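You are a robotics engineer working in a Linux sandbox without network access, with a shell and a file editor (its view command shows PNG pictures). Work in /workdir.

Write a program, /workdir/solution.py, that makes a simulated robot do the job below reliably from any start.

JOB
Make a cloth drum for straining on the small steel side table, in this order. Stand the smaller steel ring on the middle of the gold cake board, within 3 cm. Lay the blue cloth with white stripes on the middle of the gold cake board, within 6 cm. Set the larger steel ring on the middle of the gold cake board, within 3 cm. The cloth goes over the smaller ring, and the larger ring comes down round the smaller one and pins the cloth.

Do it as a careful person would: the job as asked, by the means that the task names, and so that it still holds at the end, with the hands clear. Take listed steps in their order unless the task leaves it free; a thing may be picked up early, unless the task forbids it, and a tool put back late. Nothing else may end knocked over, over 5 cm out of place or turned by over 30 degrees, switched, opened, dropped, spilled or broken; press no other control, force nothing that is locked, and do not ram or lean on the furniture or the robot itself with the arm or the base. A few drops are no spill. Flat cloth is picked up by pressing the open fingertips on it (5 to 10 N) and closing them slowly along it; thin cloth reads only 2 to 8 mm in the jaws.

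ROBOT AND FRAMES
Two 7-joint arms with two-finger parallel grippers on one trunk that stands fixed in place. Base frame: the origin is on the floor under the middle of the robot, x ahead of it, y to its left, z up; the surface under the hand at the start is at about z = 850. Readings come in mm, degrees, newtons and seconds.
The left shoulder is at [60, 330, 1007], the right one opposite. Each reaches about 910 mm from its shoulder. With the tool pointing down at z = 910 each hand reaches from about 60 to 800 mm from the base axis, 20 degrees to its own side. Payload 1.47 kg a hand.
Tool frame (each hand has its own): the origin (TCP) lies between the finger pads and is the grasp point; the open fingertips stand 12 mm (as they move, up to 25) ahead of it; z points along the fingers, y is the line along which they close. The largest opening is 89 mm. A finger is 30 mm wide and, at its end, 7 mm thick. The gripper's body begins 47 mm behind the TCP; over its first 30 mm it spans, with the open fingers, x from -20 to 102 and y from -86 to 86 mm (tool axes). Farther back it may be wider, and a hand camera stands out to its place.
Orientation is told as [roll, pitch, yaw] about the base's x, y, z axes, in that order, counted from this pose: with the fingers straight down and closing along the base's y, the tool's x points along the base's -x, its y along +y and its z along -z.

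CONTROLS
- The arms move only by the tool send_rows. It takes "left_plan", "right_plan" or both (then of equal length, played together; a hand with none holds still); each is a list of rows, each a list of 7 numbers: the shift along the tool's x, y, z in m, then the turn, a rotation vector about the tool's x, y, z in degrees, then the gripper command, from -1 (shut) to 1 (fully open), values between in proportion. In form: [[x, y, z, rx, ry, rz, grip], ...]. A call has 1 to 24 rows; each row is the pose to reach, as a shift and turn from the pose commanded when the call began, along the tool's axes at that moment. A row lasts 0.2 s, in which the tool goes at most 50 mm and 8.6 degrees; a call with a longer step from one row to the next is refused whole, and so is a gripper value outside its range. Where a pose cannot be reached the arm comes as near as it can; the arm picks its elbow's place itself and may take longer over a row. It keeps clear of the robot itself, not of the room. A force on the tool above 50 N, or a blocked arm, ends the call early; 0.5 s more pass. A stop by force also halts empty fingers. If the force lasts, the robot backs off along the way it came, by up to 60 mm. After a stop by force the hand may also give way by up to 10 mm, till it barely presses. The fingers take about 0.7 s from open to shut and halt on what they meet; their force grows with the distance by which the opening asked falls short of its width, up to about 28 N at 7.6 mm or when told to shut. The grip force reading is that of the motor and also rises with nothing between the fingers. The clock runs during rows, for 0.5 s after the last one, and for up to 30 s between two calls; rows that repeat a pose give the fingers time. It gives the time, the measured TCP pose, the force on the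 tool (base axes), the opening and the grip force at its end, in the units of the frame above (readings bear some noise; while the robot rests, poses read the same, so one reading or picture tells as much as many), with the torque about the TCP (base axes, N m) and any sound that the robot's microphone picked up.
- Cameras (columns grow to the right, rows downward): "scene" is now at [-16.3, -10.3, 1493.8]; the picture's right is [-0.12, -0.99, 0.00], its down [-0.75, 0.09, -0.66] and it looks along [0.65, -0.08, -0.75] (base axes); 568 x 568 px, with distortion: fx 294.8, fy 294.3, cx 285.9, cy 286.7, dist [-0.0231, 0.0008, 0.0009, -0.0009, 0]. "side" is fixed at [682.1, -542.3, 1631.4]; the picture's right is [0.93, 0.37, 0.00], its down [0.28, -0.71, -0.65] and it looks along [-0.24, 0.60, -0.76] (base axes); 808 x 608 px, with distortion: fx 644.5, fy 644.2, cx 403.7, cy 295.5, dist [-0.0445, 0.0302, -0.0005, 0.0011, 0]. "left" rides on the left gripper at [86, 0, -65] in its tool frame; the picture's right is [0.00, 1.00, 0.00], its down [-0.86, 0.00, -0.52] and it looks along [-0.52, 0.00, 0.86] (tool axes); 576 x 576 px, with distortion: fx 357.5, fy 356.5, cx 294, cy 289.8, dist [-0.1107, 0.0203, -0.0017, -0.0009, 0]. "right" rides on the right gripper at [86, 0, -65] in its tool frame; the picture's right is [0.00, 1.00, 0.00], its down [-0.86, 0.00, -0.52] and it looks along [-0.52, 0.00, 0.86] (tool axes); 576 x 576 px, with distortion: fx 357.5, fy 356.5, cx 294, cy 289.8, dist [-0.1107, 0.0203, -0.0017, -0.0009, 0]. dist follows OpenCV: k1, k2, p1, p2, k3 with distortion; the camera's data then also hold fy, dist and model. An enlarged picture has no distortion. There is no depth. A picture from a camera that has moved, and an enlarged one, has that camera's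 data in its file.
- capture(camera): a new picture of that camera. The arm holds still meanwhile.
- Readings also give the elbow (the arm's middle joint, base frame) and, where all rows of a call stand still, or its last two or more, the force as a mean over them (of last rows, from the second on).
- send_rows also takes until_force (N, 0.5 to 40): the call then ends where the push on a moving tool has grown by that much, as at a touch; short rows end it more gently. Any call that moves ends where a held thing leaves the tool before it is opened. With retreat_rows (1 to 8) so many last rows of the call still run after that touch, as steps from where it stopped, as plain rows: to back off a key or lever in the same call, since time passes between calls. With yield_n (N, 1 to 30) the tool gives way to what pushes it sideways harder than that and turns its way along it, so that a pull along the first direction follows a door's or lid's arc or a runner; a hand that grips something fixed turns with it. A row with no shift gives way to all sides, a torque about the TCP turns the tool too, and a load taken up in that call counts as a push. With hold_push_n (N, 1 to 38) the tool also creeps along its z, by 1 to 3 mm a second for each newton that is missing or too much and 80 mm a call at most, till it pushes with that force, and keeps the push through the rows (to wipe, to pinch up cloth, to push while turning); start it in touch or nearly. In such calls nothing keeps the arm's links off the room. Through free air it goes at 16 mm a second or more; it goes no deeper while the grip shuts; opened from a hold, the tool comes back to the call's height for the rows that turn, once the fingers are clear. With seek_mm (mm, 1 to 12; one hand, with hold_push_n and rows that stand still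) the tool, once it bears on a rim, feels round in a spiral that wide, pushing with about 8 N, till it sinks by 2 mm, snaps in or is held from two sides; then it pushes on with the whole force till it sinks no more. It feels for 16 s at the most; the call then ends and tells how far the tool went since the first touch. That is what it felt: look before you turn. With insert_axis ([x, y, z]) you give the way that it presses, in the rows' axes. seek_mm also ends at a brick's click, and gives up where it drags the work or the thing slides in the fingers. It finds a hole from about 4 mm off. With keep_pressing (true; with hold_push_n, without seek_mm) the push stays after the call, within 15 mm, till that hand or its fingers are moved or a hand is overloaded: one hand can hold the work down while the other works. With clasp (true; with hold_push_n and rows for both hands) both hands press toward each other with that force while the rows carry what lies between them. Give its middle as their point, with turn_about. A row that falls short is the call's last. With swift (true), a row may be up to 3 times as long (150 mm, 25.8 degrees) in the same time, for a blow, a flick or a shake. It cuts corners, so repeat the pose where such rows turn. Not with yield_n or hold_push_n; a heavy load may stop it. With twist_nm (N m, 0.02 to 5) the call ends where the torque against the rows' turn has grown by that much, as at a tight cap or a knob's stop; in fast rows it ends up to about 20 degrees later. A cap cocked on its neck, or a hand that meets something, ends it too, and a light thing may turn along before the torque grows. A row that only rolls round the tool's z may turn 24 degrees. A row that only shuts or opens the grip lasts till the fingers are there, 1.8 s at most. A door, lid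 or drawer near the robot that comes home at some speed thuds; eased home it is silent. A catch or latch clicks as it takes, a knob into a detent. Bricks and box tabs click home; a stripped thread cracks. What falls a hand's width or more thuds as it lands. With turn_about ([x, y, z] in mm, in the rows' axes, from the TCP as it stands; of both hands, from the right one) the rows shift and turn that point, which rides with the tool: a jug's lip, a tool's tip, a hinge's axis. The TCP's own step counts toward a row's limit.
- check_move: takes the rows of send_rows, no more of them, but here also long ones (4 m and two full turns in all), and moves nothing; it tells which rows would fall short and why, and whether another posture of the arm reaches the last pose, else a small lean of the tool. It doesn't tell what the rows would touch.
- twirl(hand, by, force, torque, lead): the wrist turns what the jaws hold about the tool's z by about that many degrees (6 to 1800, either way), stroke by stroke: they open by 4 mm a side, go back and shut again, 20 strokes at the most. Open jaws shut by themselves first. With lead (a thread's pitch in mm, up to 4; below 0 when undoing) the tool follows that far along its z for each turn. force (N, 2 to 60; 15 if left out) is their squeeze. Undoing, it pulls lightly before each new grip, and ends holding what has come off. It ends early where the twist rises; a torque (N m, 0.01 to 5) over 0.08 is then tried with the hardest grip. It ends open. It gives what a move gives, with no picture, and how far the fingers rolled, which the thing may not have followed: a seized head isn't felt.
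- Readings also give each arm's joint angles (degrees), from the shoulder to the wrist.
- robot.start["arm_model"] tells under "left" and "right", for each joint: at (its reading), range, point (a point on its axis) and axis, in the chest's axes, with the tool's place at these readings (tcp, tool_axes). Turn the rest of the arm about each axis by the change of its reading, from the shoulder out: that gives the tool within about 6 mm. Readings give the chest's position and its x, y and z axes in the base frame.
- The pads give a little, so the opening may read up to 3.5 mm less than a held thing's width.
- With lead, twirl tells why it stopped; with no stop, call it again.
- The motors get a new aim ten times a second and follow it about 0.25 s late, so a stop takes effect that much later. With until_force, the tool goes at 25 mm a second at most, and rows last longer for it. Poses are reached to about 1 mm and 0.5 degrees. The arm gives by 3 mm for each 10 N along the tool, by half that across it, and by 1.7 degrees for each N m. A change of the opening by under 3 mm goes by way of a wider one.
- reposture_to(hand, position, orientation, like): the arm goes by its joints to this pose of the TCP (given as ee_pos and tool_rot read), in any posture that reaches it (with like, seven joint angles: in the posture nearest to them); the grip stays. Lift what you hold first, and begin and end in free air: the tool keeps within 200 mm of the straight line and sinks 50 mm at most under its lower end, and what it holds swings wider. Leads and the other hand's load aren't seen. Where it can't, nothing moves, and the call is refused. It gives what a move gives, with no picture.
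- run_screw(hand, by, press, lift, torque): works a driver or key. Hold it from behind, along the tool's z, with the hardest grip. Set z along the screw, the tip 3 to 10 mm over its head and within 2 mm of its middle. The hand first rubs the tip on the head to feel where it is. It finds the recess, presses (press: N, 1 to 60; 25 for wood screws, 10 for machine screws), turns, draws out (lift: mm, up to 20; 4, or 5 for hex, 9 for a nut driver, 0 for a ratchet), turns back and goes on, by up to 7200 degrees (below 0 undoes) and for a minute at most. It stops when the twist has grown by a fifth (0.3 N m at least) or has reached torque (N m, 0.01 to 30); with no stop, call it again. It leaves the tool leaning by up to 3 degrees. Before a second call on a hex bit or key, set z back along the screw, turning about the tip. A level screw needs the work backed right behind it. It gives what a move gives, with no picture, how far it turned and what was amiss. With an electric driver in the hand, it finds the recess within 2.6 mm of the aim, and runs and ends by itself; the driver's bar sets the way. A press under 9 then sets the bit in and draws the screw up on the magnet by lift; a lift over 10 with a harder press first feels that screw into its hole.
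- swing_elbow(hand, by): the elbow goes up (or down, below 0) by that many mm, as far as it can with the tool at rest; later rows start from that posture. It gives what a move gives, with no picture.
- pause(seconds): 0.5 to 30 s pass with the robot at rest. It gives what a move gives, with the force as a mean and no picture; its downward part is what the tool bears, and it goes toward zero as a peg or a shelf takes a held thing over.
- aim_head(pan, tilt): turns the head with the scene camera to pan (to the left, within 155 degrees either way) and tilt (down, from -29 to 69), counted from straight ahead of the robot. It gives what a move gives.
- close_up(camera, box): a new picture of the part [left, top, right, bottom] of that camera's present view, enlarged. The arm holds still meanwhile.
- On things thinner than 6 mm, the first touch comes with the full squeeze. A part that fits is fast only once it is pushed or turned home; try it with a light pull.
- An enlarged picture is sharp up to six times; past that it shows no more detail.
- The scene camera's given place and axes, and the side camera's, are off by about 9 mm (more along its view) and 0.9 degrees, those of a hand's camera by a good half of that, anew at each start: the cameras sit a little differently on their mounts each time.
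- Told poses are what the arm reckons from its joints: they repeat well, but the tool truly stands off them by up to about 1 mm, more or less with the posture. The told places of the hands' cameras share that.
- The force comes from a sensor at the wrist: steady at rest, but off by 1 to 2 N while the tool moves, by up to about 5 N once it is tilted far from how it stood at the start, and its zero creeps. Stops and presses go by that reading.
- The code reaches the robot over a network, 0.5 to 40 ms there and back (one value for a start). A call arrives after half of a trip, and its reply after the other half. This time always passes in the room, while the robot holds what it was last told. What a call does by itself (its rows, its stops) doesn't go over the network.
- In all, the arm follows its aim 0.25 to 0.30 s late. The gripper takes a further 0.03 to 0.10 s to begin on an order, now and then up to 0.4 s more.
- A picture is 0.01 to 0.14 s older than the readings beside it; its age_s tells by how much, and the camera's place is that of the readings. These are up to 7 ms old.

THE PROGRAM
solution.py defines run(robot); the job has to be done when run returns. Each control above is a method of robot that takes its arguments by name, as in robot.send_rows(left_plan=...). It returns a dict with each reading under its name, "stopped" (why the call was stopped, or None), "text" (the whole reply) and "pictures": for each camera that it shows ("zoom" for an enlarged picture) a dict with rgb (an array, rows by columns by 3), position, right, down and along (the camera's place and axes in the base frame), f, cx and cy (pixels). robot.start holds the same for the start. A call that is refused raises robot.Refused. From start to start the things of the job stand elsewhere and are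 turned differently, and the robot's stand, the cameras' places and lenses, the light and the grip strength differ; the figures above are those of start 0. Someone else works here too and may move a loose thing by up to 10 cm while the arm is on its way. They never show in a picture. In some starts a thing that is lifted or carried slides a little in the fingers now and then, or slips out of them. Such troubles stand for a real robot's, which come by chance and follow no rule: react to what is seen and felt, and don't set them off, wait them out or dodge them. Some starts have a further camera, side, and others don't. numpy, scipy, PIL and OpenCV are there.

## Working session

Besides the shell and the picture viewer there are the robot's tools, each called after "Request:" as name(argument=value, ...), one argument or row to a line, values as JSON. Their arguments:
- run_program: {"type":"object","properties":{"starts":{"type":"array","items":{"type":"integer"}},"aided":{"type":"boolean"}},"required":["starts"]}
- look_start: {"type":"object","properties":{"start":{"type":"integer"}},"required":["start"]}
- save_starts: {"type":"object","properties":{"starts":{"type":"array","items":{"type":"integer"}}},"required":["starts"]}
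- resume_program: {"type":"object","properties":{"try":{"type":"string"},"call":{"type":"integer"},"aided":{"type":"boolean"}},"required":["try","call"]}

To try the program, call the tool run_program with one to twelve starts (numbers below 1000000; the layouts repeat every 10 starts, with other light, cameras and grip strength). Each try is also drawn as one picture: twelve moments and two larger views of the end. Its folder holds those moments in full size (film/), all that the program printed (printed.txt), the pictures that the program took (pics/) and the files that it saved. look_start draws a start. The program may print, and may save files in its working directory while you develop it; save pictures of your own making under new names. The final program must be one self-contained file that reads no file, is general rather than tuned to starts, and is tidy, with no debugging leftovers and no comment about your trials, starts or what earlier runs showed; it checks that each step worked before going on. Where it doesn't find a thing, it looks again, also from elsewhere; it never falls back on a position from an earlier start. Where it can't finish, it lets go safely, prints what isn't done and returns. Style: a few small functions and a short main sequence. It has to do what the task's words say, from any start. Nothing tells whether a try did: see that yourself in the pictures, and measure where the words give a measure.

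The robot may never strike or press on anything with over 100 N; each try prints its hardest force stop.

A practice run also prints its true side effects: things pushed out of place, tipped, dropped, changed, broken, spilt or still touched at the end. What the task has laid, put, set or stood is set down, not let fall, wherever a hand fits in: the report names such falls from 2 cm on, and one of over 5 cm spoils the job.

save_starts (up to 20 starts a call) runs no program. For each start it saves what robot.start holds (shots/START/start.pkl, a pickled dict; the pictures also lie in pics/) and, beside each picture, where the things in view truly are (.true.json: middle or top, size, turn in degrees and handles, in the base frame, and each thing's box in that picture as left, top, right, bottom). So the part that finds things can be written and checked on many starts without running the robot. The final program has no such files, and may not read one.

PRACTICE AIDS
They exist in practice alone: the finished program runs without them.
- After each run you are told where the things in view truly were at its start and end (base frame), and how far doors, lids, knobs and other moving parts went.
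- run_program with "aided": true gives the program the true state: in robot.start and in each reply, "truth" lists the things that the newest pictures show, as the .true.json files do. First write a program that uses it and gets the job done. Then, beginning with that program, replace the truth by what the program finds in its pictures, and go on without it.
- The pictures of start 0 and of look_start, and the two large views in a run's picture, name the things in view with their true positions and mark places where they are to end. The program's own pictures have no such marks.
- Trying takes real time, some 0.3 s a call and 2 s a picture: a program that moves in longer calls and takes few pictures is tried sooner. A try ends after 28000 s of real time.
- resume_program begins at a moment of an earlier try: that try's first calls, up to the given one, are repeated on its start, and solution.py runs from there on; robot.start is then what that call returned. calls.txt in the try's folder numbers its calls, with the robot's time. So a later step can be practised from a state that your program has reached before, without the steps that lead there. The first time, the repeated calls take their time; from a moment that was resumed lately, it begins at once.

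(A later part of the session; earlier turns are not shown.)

```bash
cd /workdir; grep -v capture runs/006_start7/log.txt | cut -c1-230 | sed -n '8,200p'
```

```text
#3 t=5.4 reposture_to {'hand': 'right', 'orientation': [0, 0, -90]} 
#4 t=6.7 aim_head {'pan': 0, 'tilt': 47} 
find cake board [465.0, 75.0] 0.76
#7 t=10.3 send_rows  L[464.5, 74.9, 1059.9] g88.8 Fz-0.1 
find cake board [485.5, 82.0] 0.86
#9 t=12.0 send_rows  L[486.0, 82.7, 1059.4] g88.8 Fz-0.4 
find cake board [486.5, 81.5] 0.86
#11 t=16.6 send_rows  L[485.4, 81.3, 1060.6] g88.8 Fz-0.1 
find cake board [479.0, 81.5] 0.6
#13 t=21.5 send_rows  L[485.4, 82.4, 1060.2] g88.8 Fz0.3 
#14 t=24.1 send_rows  L[329.5, 300.3, 1129.4] g88.8 Fz0.3 
#15 t=27.3 send_rows  R[485.1, 82.3, 1059.5] g88.8 Fz0.0 
find cake board [483.5, 83.0] 0.86
shift [3.77, 2.16] [-2.13, -3.09]
#17 t=30.9 send_rows  R[331.9, -301.2, 1128.6] g88.8 Fz0.2 
find cake board [465.0, 75.0] 0.76
#20 t=34.7 send_rows  L[465.3, 74.1, 1060.3] g88.8 Fz0.0 
find cake board [484.0, 80.5] 0.85
#22 t=37.8 send_rows  L[330.9, 301.5, 1129.4] g88.8 Fz-0.1 
find small ring [720.0, 72.0] 0.38
#25 t=42.8 send_rows  L[664.9, 94.6, 1020.3] g88.8 Fz0.1 
find small ring [749.0, 80.0] 0.58
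#27 t=44.6 send_rows  L[664.7, 94.9, 1020.4] g43.6 Fz0.0 
#28 t=46.2 send_rows  L[695.6, 99.5, 940.0] g43.6 Fz0.3 
#29 t=49.2 send_rows {'until_force': 6} L[695.8, 99.2, 894.7] g43.6 Fz-0.1 
#30 t=51.0 send_rows  L[675.4, 107.1, 895.4] g43.6 Fz0.1 
#31 t=52.5 send_rows  L[675.5, 107.3, 895.3] g4.8 Fz0.4 
      ~ small -> [728.0, 87.0, 875.0] 0 
#32 t=53.9 send_rows  L[675.6, 106.7, 919.9] g4.8 Fz-1.5 
      ~ small -> [728.0, 87.0, 899.0] 0 
#33 t=56.9 send_rows  L[434.9, 109.7, 918.7] g4.8 Fz-1.4 
      ~ small -> [483.0, 81.0, 898.0] 0 
#34 t=59.2 send_rows {'until_force': 6} L[435.0, 109.2, 898.6] g4.8 Fz0.2 STOP stopped in row 9 (left hand): the force on the tool changed by as much as was asked; the commanded pose now li
      ~ small -> [483.0, 80.0, 878.0] 0 
bears 3.6 4.8 [0.2, -0.5, 0.2]
#35 t=60.4 send_rows  L[434.9, 109.3, 898.6] g18.0 Fz0.2 
#36 t=62.1 send_rows  L[434.5, 109.4, 959.8] g18.0 Fz-0.4 
#37 t=63.9 send_rows  L[485.1, 79.8, 1059.9] g18.0 Fz-0.1 
find cake board [482.0, 80.0] 0.85
find small ring [485.0, 83.0] 0.53
#40 t=67.4 send_rows  L[330.0, 300.2, 1130.2] g18.0 Fz-0.2 
#43 t=71.1 send_rows  L[582.9, -97.7, 989.1] g18.0 Fz-0.1 R[584.7, -352.3, 989.6] g88.8 Fz0.5 
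corners {'left': [618.0, -88.0], 'right': [620.0, -362.0]} {'left': [646.0, -84.0], 'right': [654.0, -372.0]}
#46 t=72.5 send_rows  L[583.0, -97.7, 989.1] g54.8 Fz0.1 R[584.7, -352.2, 989.8] g54.8 Fz0.2 
#47 t=74.5 send_rows  L[611.7, -102.5, 885.0] g54.8 Fz-0.3 R[618.8, -355.2, 884.8] g54.8 Fz0.5 
#48 t=76.7 send_rows {'until_force': 4} L[611.6, -103.0, 874.6] g54.8 Fz1.0 STOP stopped in row 8 (left hand): the force on the tool changed by as much as was asked; the commanded pose now li
#49 t=78.9 send_rows {'until_force': 4} R[619.0, -355.4, 872.9] g54.8 Fz1.4 STOP stopped in row 8 (right hand): the force on the tool changed by as much as was asked; the commanded pose now l
#50 t=92.3 send_rows {'hold_push_n': 7} L[611.8, -103.8, 876.1] g0.0 Fz7.1 R[620.1, -355.3, 875.8] g8.4 Fz7.3 
      ~ cloth -> [525.0, -225.0, 852.0] 0.96 [[369.0, -70.0, 851.0], [373.0, -373.0, 851.0], [631.0, -374.0, 850.0], [673.0, -79.0, 851.0]]
pinch [0.0, 8.4]
#51 t=94.1 send_rows  L[612.6, -103.5, 877.5] g20.0 Fz2.5 
      ~ cloth -> [522.0, -227.0, 852.0] 0.94 [[365.0, -73.0, 851.0], [373.0, -376.0, 851.0], [631.0, -374.0, 850.0], [664.0, -77.0, 851.0]]
#52 t=98.3 send_rows  L[331.7, 300.2, 1125.3] g20.0 Fz0.1 
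#53 t=99.9 send_rows {'until_force': 4} R[618.4, -354.9, 880.6] g8.4 Fz0.3 
#54 t=101.0 send_rows  R[618.4, -354.9, 880.6] g19.6 Fz0.4 
#55 t=104.2 send_rows  R[330.2, -299.2, 1129.4] g19.6 Fz0.4 
      ~ cloth -> [526.0, -226.0, 851.0] 1.0 [[365.0, -73.0, 851.0], [373.0, -376.0, 851.0], [674.0, -373.0, 853.0], [668.0, -72.0, 851.0]]
#58 t=107.9 send_rows  L[606.0, -97.4, 990.5] g20.0 Fz-0.4 R[608.8, -354.9, 989.3] g19.6 Fz0.1 
corners {'left': [640.0, -88.0], 'right': [644.0, -364.0]} {'left': [670.0, -84.0], 'right': [676.0, -374.0]}
#61 t=109.4 send_rows  L[606.1, -97.2, 990.8] g54.8 Fz-0.1 R[608.8, -355.0, 989.4] g54.4 Fz0.2 
#62 t=111.4 send_rows  L[635.6, -102.8, 885.2] g54.8 Fz0.4 R[640.4, -356.9, 885.1] g54.4 Fz0.4 
#63 t=113.4 send_rows {'until_force': 4} L[636.1, -103.1, 876.8] g54.8 Fz0.5 STOP stopped in row 8 (left hand): the force on the tool changed by as much as was asked; the commanded pose now li
#64 t=115.7 send_rows {'until_force': 4} R[641.4, -357.0, 873.2] g54.4 Fz1.5 STOP stopped in row 9 (right hand): the force on the tool changed by as much as was asked; the commanded pose now l
#65 t=133.1 send_rows {'hold_push_n': 7} L[635.8, -103.7, 876.6] g0.0 Fz7.0 R[641.8, -356.7, 875.8] g8.8 Fz6.8 
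      ~ cloth -> [549.0, -226.0, 852.0] 0.95 [[394.0, -70.0, 851.0], [397.0, -373.0, 851.0], [652.0, -374.0, 851.0], [698.0, -80.0, 851.0]]
pinch [0.0, 8.8]
#66 t=134.7 send_rows  L[636.5, -103.6, 878.6] g19.6 Fz2.5 
      ~ cloth -> [546.0, -226.0, 852.0] 0.94 [[391.0, -72.0, 851.0], [397.0, -375.0, 851.0], [652.0, -374.0, 851.0], [689.0, -78.0, 851.0]]
#67 t=138.8 send_rows  L[331.6, 300.4, 1125.0] g20.0 Fz-0.2 
#68 t=140.4 send_rows {'until_force': 4} R[640.9, -356.8, 880.6] g8.8 Fz0.4 
#69 t=141.6 send_rows  R[640.9, -356.8, 880.6] g19.6 Fz0.4 
#70 t=144.9 send_rows  R[330.2, -300.7, 1130.9] g19.6 Fz0.7 
      ~ cloth -> [550.0, -226.0, 851.0] 1.0 [[391.0, -72.0, 851.0], [397.0, -375.0, 851.0], [696.0, -374.0, 853.0], [694.0, -73.0, 851.0]]
#73 t=148.7 send_rows  L[629.1, -100.8, 988.0] g20.0 Fz0.3 R[628.4, -354.8, 987.9] g19.6 Fz0.3 
corners {'left': [666.0, -90.0], 'right': [664.0, -364.0]} {'left': [696.0, -86.0], 'right': [698.0, -374.0]}
#76 t=150.1 send_rows  L[629.0, -100.6, 988.6] g54.8 Fz0.0 R[628.4, -354.6, 988.2] g54.8 Fz0.4 
#77 t=152.1 send_rows  L[661.1, -105.0, 885.0] g54.8 Fz0.1 R[662.0, -355.4, 884.1] g54.8 Fz0.6 
#78 t=154.0 send_rows {'until_force': 4} L[661.1, -105.2, 879.5] g54.8 Fz0.6 STOP stopped in row 7 (left hand): the force on the tool changed by as much as was asked; the commanded pose now li
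#79 t=156.2 send_rows {'until_force': 4} R[662.4, -355.6, 872.8] g54.8 Fz1.9 STOP stopped in row 9 (right hand): the force on the tool changed by as much as was asked; the commanded pose now l
#80 t=169.6 send_rows {'hold_push_n': 7} L[663.7, -106.5, 877.1] g0.0 Fz7.7 R[663.0, -355.5, 875.6] g8.0 Fz6.1 
      ~ cloth -> [574.0, -225.0, 852.0] 0.94 [[422.0, -68.0, 851.0], [422.0, -370.0, 851.0], [673.0, -374.0, 851.0], [724.0, -81.0, 851.0]]
pinch [0.0, 8.0]
#81 t=171.2 send_rows  L[664.2, -106.7, 879.8] g19.6 Fz3.0 
#82 t=175.4 send_rows  L[331.7, 300.5, 1124.3] g20.0 Fz0.0 
#83 t=177.0 send_rows {'until_force': 4} R[662.3, -355.5, 880.3] g8.0 Fz0.4 
#84 t=178.1 send_rows  R[662.3, -355.5, 880.3] g20.0 Fz0.3 
#85 t=181.5 send_rows  R[330.0, -301.6, 1130.9] g20.0 Fz0.4 
      ~ cloth -> [577.0, -225.0, 851.0] 1.0 [[420.0, -68.0, 851.0], [421.0, -371.0, 851.0], [719.0, -376.0, 853.0], [723.0, -74.0, 851.0]]
#88 t=185.4 send_rows  L[659.4, -100.9, 989.8] g20.0 Fz0.0 R[651.1, -355.8, 990.4] g20.0 Fz0.5 
corners {'left': [694.0, -92.0], 'right': [686.0, -366.0]} {'left': [724.0, -88.0], 'right': [720.0, -376.0]}
#91 t=186.9 send_rows  L[659.2, -100.8, 989.6] g54.8 Fz-0.4 R[651.2, -355.8, 990.7] g54.8 Fz0.6 
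#92 t=188.8 send_rows  L[689.7, -105.1, 885.4] g54.8 Fz-0.6 R[685.4, -356.9, 885.2] g54.8 Fz0.5 
#93 t=190.6 send_rows {'until_force': 4} L[690.0, -105.7, 882.3] g54.8 Fz0.2 STOP stopped in row 6 (left hand): the force on the tool changed by as much as was asked; the commanded pose now li
#94 t=192.9 send_rows {'until_force': 4} R[686.4, -357.1, 872.8] g54.8 Fz1.8 STOP stopped in row 9 (right hand): the force on the tool changed by as much as was asked; the commanded pose now l
#95 t=206.3 send_rows {'hold_push_n': 7} L[696.0, -109.1, 875.7] g6.8 Fz8.3 R[686.5, -356.8, 875.3] g2.4 Fz7.1 
      ~ cloth -> [603.0, -225.0, 852.0] 0.93 [[453.0, -65.0, 851.0], [450.0, -368.0, 851.0], [694.0, -376.0, 851.0], [751.0, -83.0, 851.0]]
pinch [6.8, 2.4]
#96 t=207.6 send_rows  L[686.4, -102.9, 885.6] g0.0 Fz-6.5 R[679.8, -357.5, 895.6] g2.4 Fz-3.6 STOP stopped in row 4 (left hand): the held thing left the tool; the commanded pose is now the measured one
      ~ cloth -> [606.0, -232.0, 854.0] 0.89 [[460.0, -70.0, 851.0], [452.0, -373.0, 851.0], [684.0, -377.0, 864.0], [762.0, -104.0, 851.0]]
#97 t=209.6 send_rows  L[685.9, -104.1, 888.6] g20.0 Fz-0.5 
#98 t=213.8 send_rows  L[326.8, 299.8, 1130.9] g20.0 Fz0.5 
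#99 t=215.7 send_rows {'until_force': 4} R[682.5, -357.8, 884.7] g2.4 Fz0.7 
      ~ cloth -> [609.0, -232.0, 853.0] 0.92 [[460.0, -71.0, 851.0], [454.0, -374.0, 851.0], [687.0, -377.0, 853.0], [763.0, -94.0, 851.0]]
#100 t=216.9 send_rows  R[682.5, -357.6, 885.7] g19.6 Fz0.7 
#101 t=220.3 send_rows  R[328.9, -300.1, 1128.8] g19.6 Fz0.5 
      ~ cloth -> [612.0, -232.0, 851.0] 1.0 [[460.0, -71.0, 851.0], [454.0, -374.0, 851.0], [745.0, -386.0, 852.0], [762.0, -85.0, 851.0]]
Traceback (most recent call last):
  File "solution.py", line 498, in run
    try: _run(spy)
         ~~~~^^^^^
  File "solution.py", line 455, in run
    persist(rig, lay_cloth, drum)
    ~~~~~~~^^^^^^^^^^^^^^^^^^^^^^
  File "solution.py", line 442, in persist
    return step(rig, *arguments)
  File "solution.py", line 417, in lay_cloth
    carry_cloth(rig, half_span, [(held, ahead, 60), (held - 100 * ahead, ahead, 240), (held - 170 * ahead, ahead, 335)], 25)
    ~~~~~~~~~~~^^^^^^^^^^^^^^^^^^^^^^^^^^^^^^^^^^^^^^^^^^^^^^^^^^^^^^^^^^^^^^^^^^^^^^^^^^^^^^^^^^^^^^^^^^^^^^^^^^^^^^^^^^^^^
  File "solution.py", line 406, in carry_cloth
    rig.move({hand: [pose(hand, middle + side * half_span * np.array([-ahead[1], ahead[0]]), TABLE + height,
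    ~~~~~~~~^^^^^^^^^^^^^^^^^^^^^^^^^^^^^^^^^^^^^^^^^^^^^^^^^^^^^^^^^^^^^^^^^^^^^^^^^^^^^^^^^^^^^^^^^^^^^^^^
  File "solution.py", line 118, in move
    raise Setback("a move was stopped: " + self.now["stopped"])
<run_path>.Setback: a move was stopped: stopped in row 4 (left hand): the held thing left the tool; the commanded pose is now the measured one
```

```bash
cd /workdir; grep -v capture runs/006_start6/log.txt | cut -c1-170 | sed -n '18,200p' | grep -v "STOP stopped in row .* changed" ; grep -E "shift|laid|bears|pinch|corners|find" runs/006_start5/log.txt | tr '\n' ';'
```

```text
#14 t=26.1 send_rows  L[329.9, 300.7, 1130.1] g88.8 Fz0.0 
#15 t=29.5 send_rows  R[389.1, 141.8, 1059.3] g88.8 Fz0.4 
find cake board [388.0, 141.0] 0.8
shift [-2.8, 1.39] [0.42, 3.53]
#17 t=33.4 send_rows  R[331.0, -300.6, 1130.0] g88.8 Fz0.4 
find cake board [389.0, 151.0] 0.83
#20 t=36.8 send_rows  L[389.6, 151.1, 1060.1] g88.8 Fz0.7 
find cake board [390.0, 144.5] 0.81
#22 t=39.3 send_rows  L[330.5, 300.3, 1130.4] g88.8 Fz-0.1 
find small ring [624.0, 124.0] 0.42
#25 t=44.0 send_rows  L[568.3, 144.6, 1019.8] g88.8 Fz0.1 
find small ring [626.0, 114.0] 0.63
#27 t=46.1 send_rows  L[568.1, 144.8, 1019.8] g44.4 Fz0.2 
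#28 t=47.7 send_rows  L[572.5, 134.4, 940.7] g44.4 Fz0.4 
      ~ small -> [655.0, 168.0, 875.0] 0 
#29 t=50.9 send_rows {'until_force': 6} L[572.5, 134.4, 894.5] g44.0 Fz0.1 
      ~ small -> [661.0, 182.0, 875.0] 0 
#30 t=52.5 send_rows  L[572.5, 134.4, 894.6] g0.0 Fz0.1 
#31 t=53.9 send_rows  L[572.5, 134.4, 894.6] g20.0 Fz0.3 
#32 t=57.1 send_rows  L[329.9, 300.8, 1130.1] g20.0 Fz0.0 
find cake board [389.0, 151.0] 0.84
#35 t=60.5 send_rows  L[389.6, 151.1, 1059.5] g20.0 Fz0.4 
find cake board [390.0, 144.5] 0.82
#37 t=62.9 send_rows  L[330.6, 299.9, 1129.5] g20.0 Fz0.2 
find small ring [656.0, 192.0] 0.4
#40 t=67.5 send_rows  L[597.2, 205.5, 1020.3] g20.0 Fz0.3 
find small ring [659.5, 182.0] 0.54
#42 t=69.4 send_rows  L[596.9, 205.8, 1020.3] g44.0 Fz0.2 
#43 t=71.0 send_rows  L[603.5, 195.3, 939.9] g44.0 Fz0.3 
#44 t=74.0 send_rows {'until_force': 6} L[604.4, 195.1, 894.8] g44.0 Fz0.3 
#45 t=75.5 send_rows  L[604.5, 194.9, 894.9] g4.8 Fz0.3 
#46 t=76.9 send_rows  L[604.3, 195.3, 919.7] g4.8 Fz-1.4 
      ~ small -> [659.0, 182.0, 900.0] 0 
#47 t=79.9 send_rows  L[340.7, 173.4, 918.8] g4.8 Fz-1.3 
      ~ small -> [390.0, 145.0, 899.0] 0 
      ~ small -> [390.0, 145.0, 878.0] 0 
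bears 2.6 4.8 [0.2, 0.4, 0.1]
#49 t=83.5 send_rows  L[340.3, 173.7, 897.6] g18.0 Fz0.3 
#50 t=85.3 send_rows  L[340.4, 173.4, 959.9] g18.0 Fz0.2 
#51 t=87.0 send_rows  L[390.3, 144.2, 1060.3] g18.0 Fz0.2 
find cake board [389.5, 144.0] 0.81
find small ring [389.5, 148.5] 0.54
#54 t=90.1 send_rows  L[329.5, 300.5, 1129.3] g18.0 Fz0.3 
#57 t=93.5 send_rows  L[558.5, -37.4, 989.8] g18.0 Fz0.3 R[572.8, -300.8, 990.2] g88.8 Fz0.4 
corners {'left': [594.0, -26.0], 'right': [608.0, -310.0]} {'left': [592.0, -34.0], 'right': [602.0, -322.0]}
#60 t=95.0 send_rows  L[558.5, -37.1, 990.0] g54.8 Fz0.3 R[572.8, -300.7, 990.3] g54.8 Fz0.1 
#61 t=97.0 send_rows  L[557.5, -53.4, 885.2] g54.8 Fz0.4 R[566.1, -304.7, 884.7] g54.8 Fz0.3 
#64 t=115.2 send_rows {'hold_push_n': 7} L[559.4, -54.9, 876.7] g2.4 Fz7.0 R[567.1, -304.3, 876.4] g6.4 Fz5.9 
      ~ cloth -> [470.0, -175.0, 852.0] 0.87 [[316.0, -21.0, 851.0], [323.0, -324.0, 851.0], [579.0, -324.0, 851.0], [573.0, -26.0, 851.0]]
pinch [2.4, 6.4]
#65 t=119.4 send_rows  L[386.6, -58.6, 1180.0] g2.4 Fz0.2 R[396.5, -311.8, 1181.8] g2.8 Fz0.0 
      ~ cloth -> [393.0, -182.0, 1060.0] 0.08 [[406.0, -27.0, 908.0], [392.0, -329.0, 912.0], [399.0, -329.0, 1144.0], [399.0, -33.0, 1142.0]]
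#66 t=123.6 send_rows  L[238.6, 273.8, 1183.8] g2.4 Fz0.2 R[238.3, 21.3, 1184.7] g2.8 Fz0.1 
      ~ cloth -> [238.0, 151.0, 1063.0] 0.08 [[251.0, 307.0, 911.0], [230.0, 5.0, 915.0], [241.0, 4.0, 1147.0], [251.0, 299.0, 1146.0]]
#67 t=129.0 send_rows  L[473.7, 275.4, 888.8] g2.4 Fz0.4 R[472.0, 21.1, 887.6] g2.8 Fz0.5 
      ~ cloth -> [394.0, 153.0, 874.0] 0.69 [[261.0, 298.0, 851.0], [256.0, 28.0, 851.0], [477.0, 3.0, 851.0], [487.0, 300.0, 851.0]]
#68 t=129.8 send_rows  L[473.5, 273.9, 887.4] g2.4 Fz0.6 R[474.3, 21.9, 887.7] g2.8 Fz0.1 
#69 t=131.4 send_rows  L[473.5, 273.9, 887.5] g40.4 Fz0.5 R[474.3, 21.7, 887.7] g39.6 Fz0.2 
      ~ cloth -> [397.0, 152.0, 871.0] 0.78 [[261.0, 298.0, 851.0], [256.0, 28.0, 851.0], [505.0, 3.0, 851.0], [507.0, 300.0, 851.0]]
#70 t=133.4 send_rows  L[473.3, 274.0, 980.3] g40.4 Fz0.4 R[474.1, 21.8, 980.3] g39.6 Fz0.3 
#71 t=136.4 send_rows  R[329.9, -300.9, 1129.3] g39.6 Fz0.0 
#72 t=138.8 send_rows  L[388.3, 148.6, 1149.9] g40.4 Fz0.5 
laid [4.4, -2.52] [-130.0, -144.0] [136.0, 138.0] 61396
#74 t=140.8 send_rows  L[330.2, 300.5, 1130.0] g40.4 Fz0.5 
find large ring [852.0, -62.0] 0.41
#77 t=145.6 send_rows  R[766.5, -90.1, 1020.8] g39.6 Fz0.5 
find large ring [854.0, -78.0] 0.56
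#79 t=147.4 send_rows  R[766.4, -90.5, 1021.0] g43.6 Fz0.3 
#80 t=149.0 send_rows  R[766.3, -106.2, 939.2] g43.6 Fz0.4 
#81 t=152.0 send_rows {'until_force': 6} R[766.2, -106.1, 894.0] g43.6 Fz0.5 
#82 t=155.0 send_rows  R[683.6, -131.2, 895.4] g43.6 Fz0.0 
      ~ large -> [785.0, -99.0, 875.0] 0 
#83 t=157.0 send_rows  R[683.8, -131.1, 895.5] g6.0 Fz0.6 
      ~ large -> [767.0, -105.0, 875.0] 0 
#84 t=158.8 send_rows  R[683.8, -131.4, 983.4] g6.0 Fz-2.0 
      ~ large -> [767.0, -105.0, 962.0] 1 
#85 t=162.8 send_rows  R[340.7, 78.5, 982.2] g6.0 Fz-2.3 
      ~ large -> [391.0, 150.0, 961.0] 0 
      ~ cloth -> [399.0, 152.0, 868.0] 0.67 [[272.0, 289.0, 851.0], [268.0, 39.0, 851.0], [490.0, 7.0, 851.0], [499.0, 295.0, 851.0]]
      ~ large -> [392.0, 150.0, 880.0] 0 
bears 6.0 6.0 [0.1, 0.2, -0.8]
#87 t=169.4 send_rows  R[341.9, 78.6, 901.0] g18.0 Fz0.5 
      ~ small -> [391.0, 148.0, 878.0] 0 
#88 t=171.0 send_rows  R[341.3, 78.4, 959.8] g18.0 Fz-0.1 
#89 t=172.8 send_rows  R[388.7, 148.2, 1059.2] g18.0 Fz0.2 
find large ring on the cloth [393.0, 150.5] 0.55
#91 t=176.6 send_rows  R[331.3, -299.9, 1131.1] g18.0 Fz0.4 
find cake board [347.0, 131.0] 0.86;find cake board [352.5, 130.5] 0.85;find cake board [353.5, 130.0] 0.85;find cake board [347.5, 136.0] 0.54;find cake board [349.0, 128.5] 0.86;shift [1.63, 4.62] [1.69, 2.2];find cake board [347.0, 131.0] 0.86;find cake board [349.5, 130.5] 0.85;find small ring [582.0, 66.0] 0.41;find small ring [587.0, 65.0] 0.61;bears 2.9 5.6 [0.4, -0.5, -0.1];find cake board [349.0, 131.5] 0.85;find small ring [350.5, 134.5] 0.51;corners {'left': [542.0, -34.0], 'right': [550.0, -314.0]} {'left': [544.0, -30.0], 'right': [552.0, -320.0]};pinch [8.1, 8.4];laid [-2.14, -4.19] [-140.0, -146.0] [126.0, 150.0] 62140;find large ring [812.0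, -214.0] 0.51;find large ring [817.0, -218.0] 0.59;bears 5.9 5.3 [-0.2, 0.1, 0.0];find large ring on the cloth [352.5, 138.0] 0.62;
```

```bash
cd /workdir/dev && cat main.py && cat spy.py
```

```text
"""Make a cloth drum: small ring on the cake board, cloth over it, large ring down round both.

Lengths are in mm and angles in degrees, in the robot's base frame.
"""
from collections import namedtuple

import cv2
import numpy as np
from scipy.spatial.transform import Rotation

TABLE = 850.0
AREA_MIDDLE, AREA_HALF = np.array([600.0, -20.0]), 400.0    # the square in front of the robot that is searched
SIDES = {"left": 1, "right": -1}
SHOULDER = {hand: np.array([60.0, 330.0 * side]) for hand, side in SIDES.items()}
SHOULDER_Z, ARM_SPAN = 1007.0, 630.0
WRIST_BACK, WRIST_IN = 247.0, 76.0      # the wrist's middle from the TCP: along the tool and towards the shoulder
WIDE, FINGERTIP = 89.0, 23.0            # full opening; how far half-open fingertips stand ahead of the TCP

Round = namedtuple("Round", "name radius edges")    # edges: heights of its circular edges over the table
BOARD = Round("cake board", 115.0, (2.0,))
SMALL = Round("small ring", 60.0, (1.0, 51.0))
LARGE = Round("large ring", 90.0, (1.0, 51.0))
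SEATED = Round("large ring on the cloth", 90.0, (55.0,))
RING_GRIP_Z = TABLE + 45
PINCH_BACK, PINCH_IN, PINCH_OPEN = 35.0, 18.0, 55.0     # from the cloth's far edge, from its side edge; opening
TRIES = 4


class Setback(Exception):
    """A step did not turn out as it should."""


# ---------------------------------------------------------------- geometry

def unit(vector):
    return vector / np.linalg.norm(vector)


def distance(a, b):
    return float(np.linalg.norm(np.subtract(a, b)))


def easy_yaw(hand, xy):
    """The yaw at which the fingers close along the arm and the wrist joint is far from its limits."""
    out = xy - SHOULDER[hand]
    return np.degrees(np.arctan2(out[1], out[0])) + 90 * SIDES[hand]


def pose(hand, xy, z, yaw=None):
    """A tool pose that points down, leaning outward only as far as the arm's reach demands."""
    yaw = easy_yaw(hand, xy) if yaw is None else yaw
    out = xy - SHOULDER[hand]
    for lean in np.radians(np.arange(45)):
        wrist = (np.linalg.norm(out) - WRIST_BACK * np.sin(lean) - WRIST_IN * np.cos(lean),
                 z - SHOULDER_Z + WRIST_BACK * np.cos(lean) - WRIST_IN * np.sin(lean))
        if np.hypot(*wrist) < ARM_SPAN:
            break
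    leaning = Rotation.from_rotvec(lean * unit(np.array([out[1], -out[0], 0.0])))
    return np.array([*xy, z]), leaning * Rotation.from_euler("yz", [180, yaw], degrees=True)


# ---------------------------------------------------------------- the robot

class Rig:
    """The robot with its latest readings, moved by poses in the base frame."""

    def __init__(self, robot):
        self.robot, self.now = robot, robot.start
        self.opening = dict.fromkeys(SIDES, WIDE)
        self.camera_shift = {hand: np.zeros(3) for hand in SIDES}       # in tool axes

    def place(self, hand):
        return np.array(self.now[hand + "_ee_pos"], float)

    def turn(self, hand):
        rot = Rotation.from_euler("xyz", self.now[hand + "_tool_rot"], degrees=True)
        return rot * Rotation.from_euler("y", 180, degrees=True)

    def holds(self, hand):
        return self.opening[hand] == 0 and self.now[hand + "_finger_gap"] > 1.5

    def send(self, plans, **options):
        """Play {hand: [(place, turn, opening), ...]}; tell whether it ran to its end."""
        for first in range(0, len(next(iter(plans.values()))), 24):
            rows = {}
            for hand, plan in plans.items():
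                here, back = self.place(hand), self.turn(hand).inv()
                rows[hand + "_plan"] = [[*(back.apply(place - here) / 1000).tolist(),
                                         *(back * turn).as_rotvec(degrees=True).tolist(),
                                         float(2 * opening / WIDE - 1)]
                                        for place, turn, opening in plan[first:first + 24]]
            self.now = self.robot.send_rows(**rows, **options)
            if self.now["stopped"]:
                return False
        return True

    def glide(self, paths, step=44.0, **options):
        """Go through {hand: [pose, ...]} with a soft start and end, by at most step mm a row."""
        paths = {hand: [(self.place(hand), self.turn(hand)), *path] for hand, path in paths.items()}
        legs = np.max([[max(distance(p, q) / step, np.degrees((s * r.inv()).magnitude()) / 7.5, 0.01)
                        for (p, r), (q, s) in zip(path, path[1:])] for path in paths.values()], axis=0)
        count = int(np.ceil(legs.sum())) + 2
        pace = np.minimum(1.0, np.minimum(np.arange(count) + 1, count - np.arange(count)) / 3)
        pace = np.append(pace, [0.0]) if pace.sum() >= legs.sum() else np.insert(pace, count // 2, 1.0)
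        marks = np.interp(np.cumsum(pace) / pace.sum(), np.cumsum([0, *legs]) / legs.sum(), np.arange(len(legs) + 1))
        plans = {hand: [] for hand in paths}
        for mark in marks:
            leg = min(int(mark), len(legs) - 1)
            for hand, path in paths.items():
                (p, r), (q, s), part = path[leg], path[leg + 1], mark - leg
                turn = Rotation.from_rotvec(part * (s * r.inv()).as_rotvec()) * r
                plans[hand].append((p + part * (q - p), turn, self.opening[hand]))
        return self.send(plans, **options)

    def move(self, paths, step=44.0):
        """A glide that must arrive."""
        if not self.glide(paths, step):
            raise Setback("a move was stopped: " + self.now["stopped"])
        for hand, path in paths.items():
            if distance(self.place(hand), path[-1][0]) > 15:
                raise Setback(f"the {hand} hand fell short of its aim")

    def lower(self, hand, z, force, step=5.0):
        """Go straight down to z at most; tell whether something was met on the way."""
        goal = np.array([*self.place(hand)[:2], z]), self.turn(hand)
        return not self.glide({hand: [goal]}, step, until_force=force)

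    def rise(self, hands, z):
        self.move({hand: [(np.maximum(self.place(hand), [-np.inf, -np.inf, z]), self.turn(hand))] for hand in hands}, 30)

    def grip(self, hands, opening, stages=1, **options):
        """Bring the fingers to this opening (0 shuts them hard), slowly with more stages."""
        plans = {hand: [(self.place(hand), self.turn(hand), between)
                        for between in [*np.linspace(self.opening[hand], opening, stages + 1)[1:], opening]]
                 for hand in hands}
        self.opening.update(dict.fromkeys(hands, opening))
        self.send(plans, **options)

    def picture(self, camera):
        pic = dict(self.robot.capture(camera=camera)["pictures"][camera])
        if camera in SIDES:
            pic["position"] = pic["position"] + self.turn(camera).apply(self.camera_shift[camera])
        return pic


def rest_pose(hand):
    return pose(hand, np.array([330.0, 300.0 * SIDES[hand]]), TABLE + 280, 90 * SIDES[hand])


def get_ready(rig):
    """Bring both arms to their rest, in a posture that leaves the wrists room to turn, and face the table."""
    rig.rise(SIDES, TABLE + 290)
    for hand, side in SIDES.items():
        rig.now = rig.robot.reposture_to(hand=hand, position=rest_pose(hand)[0].tolist(), orientation=[0, 0, 90 * side],
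                                         like=[20, -35, -15, 120, -10, 90, -90])
    rig.now = rig.robot.aim_head(pan=0, tilt=47)


def park(rig, hands=tuple(SIDES)):
    """Take empty hands up and back to their rest, out of the scene camera's view of the table."""
    away = [hand for hand in hands if distance(rig.place(hand), rest_pose(hand)[0]) > 20]
    if away:
        rig.move({hand: [(np.maximum(rig.place(hand), [-np.inf, -np.inf, TABLE + 130]), rig.turn(hand)),
                         rest_pose(hand)] for hand in away})


def let_go(rig):
    """Lower whatever is held until it bears on something, open the fingers and withdraw."""
    for hand in SIDES:
        if rig.holds(hand):
            rig.lower(hand, TABLE + 35, 4)
        if rig.opening[hand] == 0:
            rig.grip([hand], 20)
        park(rig, [hand])


# ---------------------------------------------------------------- seeing

def project(pic, points):
    """The pixels at which base-frame points (..., 3) show in a picture."""
    local = (np.asarray(points, float) - pic["position"]) @ np.array([pic["right"], pic["down"], pic["along"]]).T
    depth = np.maximum(local[..., 2], 1e-3)
    x, y = local[..., 0] / depth, local[..., 1] / depth
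    k1, k2, p1, p2, k3 = pic.get("dist", np.zeros(5))
    r2 = np.minimum(x * x + y * y, 4.0)
    radial = 1 + r2 * (k1 + r2 * (k2 + r2 * k3))
    u = x * radial + 2 * p1 * x * y + p2 * (r2 + 2 * x * x)
    v = y * radial + 2 * p2 * x * y + p1 * (r2 + 2 * y * y)
    return np.stack([pic["f"] * u + pic["cx"], pic.get("fy", pic["f"]) * v + pic["cy"]], -1)


def plan_view(pic, z, middle, half, cell):
    """A picture redrawn on the level plane at height z: colours, which cells are in view, and their xy."""
    ticks = np.arange(-half, half + cell / 2, cell)
    xy = np.stack(np.meshgrid(middle[0] + ticks, middle[1] + ticks, indexing="ij"), -1)
    pixels = project(pic, np.dstack([xy, np.full(xy.shape[:2], z)])).astype(np.float32)
    seen = ((pixels >= 1) & (pixels < np.array(pic["rgb"].shape[1::-1]) - 2)).all(-1)
    smooth = cv2.GaussianBlur(pic["rgb"].astype(np.float32), (0, 0), 0.7)
    return cv2.remap(smooth, pixels, None, cv2.INTER_LINEAR, borderMode=cv2.BORDER_REPLICATE), seen, xy


def circle_votes(colours, seen, radii):
    """For each radius (in cells) and each cell as a middle: the share of that circle along which an edge runs."""
    votes = np.zeros((len(radii), *seen.shape), np.float32)
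    if not seen.any():
        return votes
    level = np.log(colours + 12)
    gx, gy = cv2.Sobel(level, -1, 0, 1), cv2.Sobel(level, -1, 1, 0)
    xx, yy, xy = (cv2.GaussianBlur(term.sum(-1), (0, 0), 1.2) for term in (gx * gx, gy * gy, gx * gy))
    double_angle = np.arctan2(2 * xy, xx - yy)
    strength = seen * np.hypot(xx - yy, 2 * xy) / (xx + yy + 4 * np.median((xx + yy)[seen]) + 1e-6)
    angles = np.radians(np.arange(0, 180, 4)).tolist()
    for angle in angles:
        facing = (strength * np.exp(20 * (np.cos(double_angle - 2 * angle) - 1))).astype(np.float32)
        for tally, radius in zip(votes, radii):
            for reach in (radius, -radius):
                shift = np.float32([[1, 0, reach * np.sin(angle)], [0, 1, reach * np.cos(angle)]])
                tally += cv2.warpAffine(facing, shift, facing.shape[::-1])
    return votes / (2 * len(angles))


def find_round(pic, thing, middle, half, least):
    """The middle of a round thing within half of middle, or None if less than that share of its edges shows."""
    cell = 1.5 if half < 200 else 2.0
    radii = thing.radius / cell * np.linspace(0.96, 1.04, 5)
    score = 1.0
    for height in thing.edges:
        colours, seen, xy = plan_view(pic, TABLE + height, middle, half + thing.radius, cell)
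        score = score * circle_votes(colours, seen, radii) ** (1 / len(thing.edges))
    score = score.max(0) * (np.abs(xy - middle).max(-1) <= half)
    best = np.unravel_index(score.argmax(), score.shape)
    note("find", thing.name, xy[best], float(score[best]))
    return xy[best] if score[best] > least else None


def cloth_points(pic, middle, half, z=TABLE + 1):
    """The xy of the cells (2 mm square) in the largest blue patch, with the stripes inside it filled in."""
    colours, seen, xy = plan_view(pic, z, middle, half, 2.0)
    red, green, blue = np.moveaxis(colours + 8, -1, 0)
    mask = (seen & (blue > 1.35 * red) & (blue > 1.12 * green)).astype(np.uint8)
    mask = cv2.morphologyEx(mask, cv2.MORPH_OPEN, np.ones((3, 3), np.uint8))
    mask = cv2.morphologyEx(mask, cv2.MORPH_CLOSE, cv2.getStructuringElement(cv2.MORPH_ELLIPSE, (13, 13)))
    count, labels, stats, _ = cv2.connectedComponentsWithStats(mask)
    return xy[labels == 1 + stats[1:, cv2.CC_STAT_AREA].argmax()] if count > 1 else np.zeros((0, 2))


def overviews(rig):
    """Pictures of the table from one viewpoint after another, with the hands out of the way."""
    park(rig)
    scene = rig.picture("scene")
    for near in (-1.0, -0.25):
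        pixels = project(scene, [[*(AREA_MIDDLE + AREA_HALF * np.array([x, y])), TABLE] for x in (near, 1) for y in (-1, 1)])
        box = np.clip([*pixels.min(0), *pixels.max(0)], 0, min(scene["rgb"].shape[:2]) - 1)
        yield rig.robot.close_up(camera="scene", box=box.astype(int).tolist())["pictures"]["zoom"]
        park(rig)
    if "side" in rig.robot.start["pictures"]:
        yield rig.picture("side")
    for hand, side in SIDES.items():
        for x in (380.0, 560.0):
            park(rig, [other for other in SIDES if other != hand])
            xy = np.array([x, 80.0 * side])
            rig.move({hand: [pose(hand, xy, TABLE + 320, easy_yaw(hand, xy) - 50 * side)]})
            yield rig.picture(hand)


def nearer_hand(xy):
    return min(SIDES, key=lambda hand: distance(xy, SHOULDER[hand]))


def look_at(rig, hand, thing, guess, yaw=None):
    """Hover over a round thing and measure its middle with that hand's camera; None if it isn't there."""
    if thing in (SMALL, LARGE):
        hover = pose(hand, guess - thing.radius * unit(guess - SHOULDER[hand]), TABLE + 170)
    else:
        hover = pose(hand, guess, TABLE + 210, yaw)
    rig.move({hand: [hover]})
    return find_round(rig.picture(hand), thing, guess, 130, 0.33)


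def locate(rig, thing):
    """Spot a round thing from afar, then measure it from close by; the nearer hand stays over it."""
    for pic in overviews(rig):
        guess = find_round(pic, thing, AREA_MIDDLE, AREA_HALF, 0.15)
        for _ in range(3):
            if guess is None:
                break
            hand = nearer_hand(guess)
            park(rig, [other for other in SIDES if other != hand])
            found = look_at(rig, hand, thing, guess)
            if found is not None and distance(found, guess) < 45:
                return hand, found
            guess = found
    raise Setback(f"the {thing.name} was not found")


def far_corners(rig):
    """The cloth's two corners farthest from the robot as {hand: xy}, and the direction of the edge between them."""
    for pic in overviews(rig):
        points = cloth_points(pic, AREA_MIDDLE, AREA_HALF + 50)
        if len(points) * 4 < 200 ** 2:
            continue
        slant = np.radians((cv2.minAreaRect(points.astype(np.float32))[2] + 45) % 90 - 45)
        ahead, left = np.array([np.cos(slant), np.sin(slant)]), np.array([-np.sin(slant), np.cos(slant)])
        corners = {hand: points[(points @ (ahead + side * left)).argmax()] for hand, side in SIDES.items()}
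        rig.move({hand: [pose(hand, corners[hand] - 35 * ahead - 10 * side * left, TABLE + 140, np.degrees(slant) + 90 * side)]
                  for hand, side in SIDES.items()})
        near = {hand: cloth_points(rig.picture(hand), corners[hand], 130) for hand in SIDES}
        if all(len(points) * 4 > 50 ** 2 for points in near.values()):
            found = {hand: near[hand][(near[hand] @ (ahead + side * left)).argmax()] for hand, side in SIDES.items()}
            note("corners", corners, found)
            if all(distance(found[hand], corners[hand]) < 60 for hand in SIDES):
                return found
    raise Setback("the cloth was not found")


# ---------------------------------------------------------------- the steps

def true_up_cameras(rig):
    """Measure how each hand camera sits on its mount, from views of the board at opposite turns of the hand."""
    _, guess = locate(rig, BOARD)
    park(rig, ["right"])
    sights = []
    for hand, extra in (("left", 0), ("left", 120), ("right", 0)):
        if hand == "right":
            rig.move({"left": [pose("left", guess, TABLE + 210)]})
            park(rig, ["left"])
        found = look_at(rig, hand, BOARD, guess, easy_yaw(hand, guess) + extra)
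        if found is None:
            raise Setback("the cake board was lost from view")
        sights.append((found, rig.turn(hand).as_matrix()[:2, :2]))
    (first, axes_first), (second, axes_second), (third, axes_third) = sights
    left = np.linalg.solve(axes_first - axes_second, second - first)
    right = np.linalg.solve(axes_third, first + axes_first @ left - third)
    note("shift", left, right)
    if max(np.linalg.norm(left), np.linalg.norm(right)) > 18:
        raise Setback("the cake board moved while it was measured")
    rig.camera_shift = {"left": np.append(left, 0.0), "right": np.append(right, 0.0)}


def take_ring(rig, ring):
    """Grip a ring by its nearest wall; one beyond upright reach is first slid closer. Gives the hand."""
    hand, middle = locate(rig, ring)
    out = unit(middle - SHOULDER[hand])
    wall = middle - (ring.radius - 3) * out
    place, turn = pose(hand, wall, RING_GRIP_Z)
    place = place + FINGERTIP * (np.array([0, 0, -1]) - turn.apply([0, 0, 1]))
    rig.grip([hand], 44)
    rig.move({hand: [(place + [0, 0, 45], turn)]})
    if rig.lower(hand, place[2], 6):
        raise Setback(f"a finger came down on the {ring.name}")
    if distance(wall, SHOULDER[hand]) > 660:
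        rig.move({hand: [pose(hand, SHOULDER[hand] + 655 * out, RING_GRIP_Z)]}, 10)
    rig.grip([hand], 0, 2)
    if not rig.holds(hand):
        raise Setback(f"the fingers missed the {ring.name}")
    return hand


def put_ring(rig, hand, ring, target, lift, seat):
    """Carry the held ring at this height to the target and set it down, expecting it to bear seat mm over the table."""
    wall = target - (ring.radius - 3) * unit(target - SHOULDER[hand])
    rig.rise([hand], RING_GRIP_Z + lift)
    rig.move({hand: [pose(hand, wall, RING_GRIP_Z + lift)]}, 30)
    if not rig.holds(hand):
        raise Setback(f"the {ring.name} slipped out of the fingers")
    rig.lower(hand, RING_GRIP_Z + seat - 8, 6, 4)
    note("bears", rig.place(hand)[2] - RING_GRIP_Z, rig.now[hand + "_finger_gap"], rig.now[hand + "_contact_force"])
    rig.grip([hand], 18)
    rig.rise([hand], TABLE + 110)


def stand_small_ring(rig):
    """Stand the small ring on the middle of the board; gives where it stands."""
    _, board = locate(rig, BOARD)
    hand = take_ring(rig, SMALL)
    put_ring(rig, hand, SMALL, board, 25, 3)
    board = look_at(rig, hand, BOARD, board)
    ring = None if board is None else find_round(rig.picture(hand), SMALL, board, 60, 0.3)
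    if ring is None or distance(ring, board) > 10:
        raise Setback("the small ring is not on the middle of the board")
    return ring


def pinch_cloth(rig):
    """Pinch the cloth near its two far corners. Gives the middle between the pinches, their direction ahead and half span."""
    corners = far_corners(rig)
    left = unit(corners["left"] - corners["right"])
    ahead = np.array([left[1], -left[0]])
    spots = {hand: corners[hand] - PINCH_BACK * ahead - PINCH_IN * side * left for hand, side in SIDES.items()}
    slant = np.degrees(np.arctan2(ahead[1], ahead[0]))
    rig.grip(SIDES, PINCH_OPEN)
    rig.move({hand: [pose(hand, spots[hand], z, slant + 90 * side) for z in (TABLE + 85, TABLE + 35)]
              for hand, side in SIDES.items()}, 30)
    for hand in SIDES:
        if not rig.lower(hand, TABLE + 8, 4, 2.5):
            raise Setback("the fingertips did not reach the cloth")
    rig.grip(SIDES, 0, 8, hold_push_n=7)
    note("pinch", [rig.now[hand + "_finger_gap"] for hand in SIDES])
    if not all(map(rig.holds, SIDES)):
        raise Setback("a pinch missed the cloth")
    return (spots["left"] + spots["right"]) / 2, ahead, distance(*spots.values()) / 2


def carry_cloth(rig, half_span, stations, step):
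    """Move the held edge, kept straight, through stations (middle, direction ahead, height over the table)."""
    rig.move({hand: [pose(hand, middle + side * half_span * np.array([-ahead[1], ahead[0]]), TABLE + height,
                          np.degrees(np.arctan2(ahead[1], ahead[0])) + 90 * side) for middle, ahead, height in stations]
              for hand, side in SIDES.items()}, step)
    if not all(map(rig.holds, SIDES)):
        raise Setback("the cloth slipped out of the fingers")


def lay_cloth(rig, drum):
    """Hang the cloth from its far corners and unroll it over the small ring, away from the robot."""
    held, ahead, half_span = pinch_cloth(rig)
    forward = np.array([1.0, 0.0])
    carry_cloth(rig, half_span, [(held, ahead, 60), (held - 100 * ahead, ahead, 240), (held - 170 * ahead, ahead, 335)], 25)
    carry_cloth(rig, half_span, [(drum - 150 * forward, forward, 335)], 25)
    arc = ((-140, 275), (-55, 215), (25, 140), (70, 80), (84, 38))
    carry_cloth(rig, half_span, [(drum + x * forward, forward, height) for x, height in arc], 18)
    rig.grip(SIDES, 40, 2)
    rig.rise(SIDES, TABLE + 130)
    park(rig, ["right"])
    rig.move({"left": [pose("left", drum, TABLE + 300)]})
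    points = cloth_points(rig.picture("left"), drum, 260)
    note("laid", points.mean(0) - drum, points.min(0) - drum, points.max(0) - drum, len(points) * 4)


def set_large_ring(rig, drum):
    """Bring the large ring down round the small one, onto the cloth."""
    hand = take_ring(rig, LARGE)
    put_ring(rig, hand, LARGE, drum, 88, 5)
    ring = look_at(rig, hand, SEATED, drum)
    if ring is None or distance(ring, drum) > 20:
        raise Setback("the large ring is not down round the small one")


def persist(rig, step, *arguments):
    """Do a step, beginning it anew after each setback."""
    for tries_left in reversed(range(TRIES)):
        try:
            return step(rig, *arguments)
        except Setback as trouble:
            print(f"{step.__name__}: {trouble}")
            let_go(rig)
            if not tries_left:
                raise


def run(robot):
    rig = Rig(robot)
    get_ready(rig)
    persist(rig, true_up_cameras)
    drum = persist(rig, stand_small_ring)
    persist(rig, lay_cloth, drum)
    persist(rig, set_large_ring, drum)
    park(rig)


# ---- development wrapper ----
import json as _json, traceback as _tb
_LOG = open("log.txt", "w")
def note(*a):
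    def f(x):
        if isinstance(x, dict): return {k: f(v) for k, v in x.items()}
        if isinstance(x, (np.ndarray, float)): return np.round(x, 2).tolist()
        return x
    print(*map(f, a), file=_LOG, flush=True)
class _Spy:
    def __init__(self, robot):
        self._r, self.start, self.Refused = robot, robot.start, robot.Refused
        self.T, self.n, self.hist = {}, 0, []
        self._see("start", robot.start)
    def _see(self, name, out, kw={}):
        if "left_ee_pos" in out:
            note(f"#{self.n} t={out['clock']} {name}", {k: v for k, v in kw.items() if "plan" not in k and k not in ("like", "position")} or "",
                 *[f"{h[0].upper()}{out[h+'_ee_pos']} g{out[h+'_finger_gap']} Fz{out[h+'_contact_force'][2]}" for h in SIDES if h + "_plan" in kw], "STOP " + out["stopped"][:110] if out["stopped"] else "",
                 *[l for l in out["text"].split("\n") if "sound" in l.lower()])
        for t in out.get("truth") or []:
            key = {"second smallest mousse ring": "small", "largest mousse ring": "large", "dish cloth": "cloth", "gold cake board": "board"}.get(t["name"])
            if key:
                old = self.T.get(key)
                if not old or np.linalg.norm(np.subtract(old["centre"], t["centre"])) > 2.5 or old.get("tilt") != t.get("tilt"):
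                    note(f"      ~ {key} -> {t['centre']} {t.get('tilt', t.get('lies_open'))}", t.get("own_corners", ""))
                    self.T[key] = t
        if out.get("pictures"):
            self.hist.append(dict(n=self.n, cam=list(out["pictures"]), pos=[np.array(p["position"]).tolist() for p in out["pictures"].values()], truth=dict(self.T)))
    def __getattr__(self, name):
        f = getattr(self._r, name)
        def call(*a, **kw):
            out = f(*a, **kw); self.n += 1
            self._see(name, out, kw)
            return out
        return call
_run = run
def run(robot):
    spy = _Spy(robot)
    try: _run(spy)
    except Exception as e:
        note(_tb.format_exc()); print("EXC", repr(e)[:200])
    finally: _json.dump(spy.hist, open("hist.json", "w"))
```

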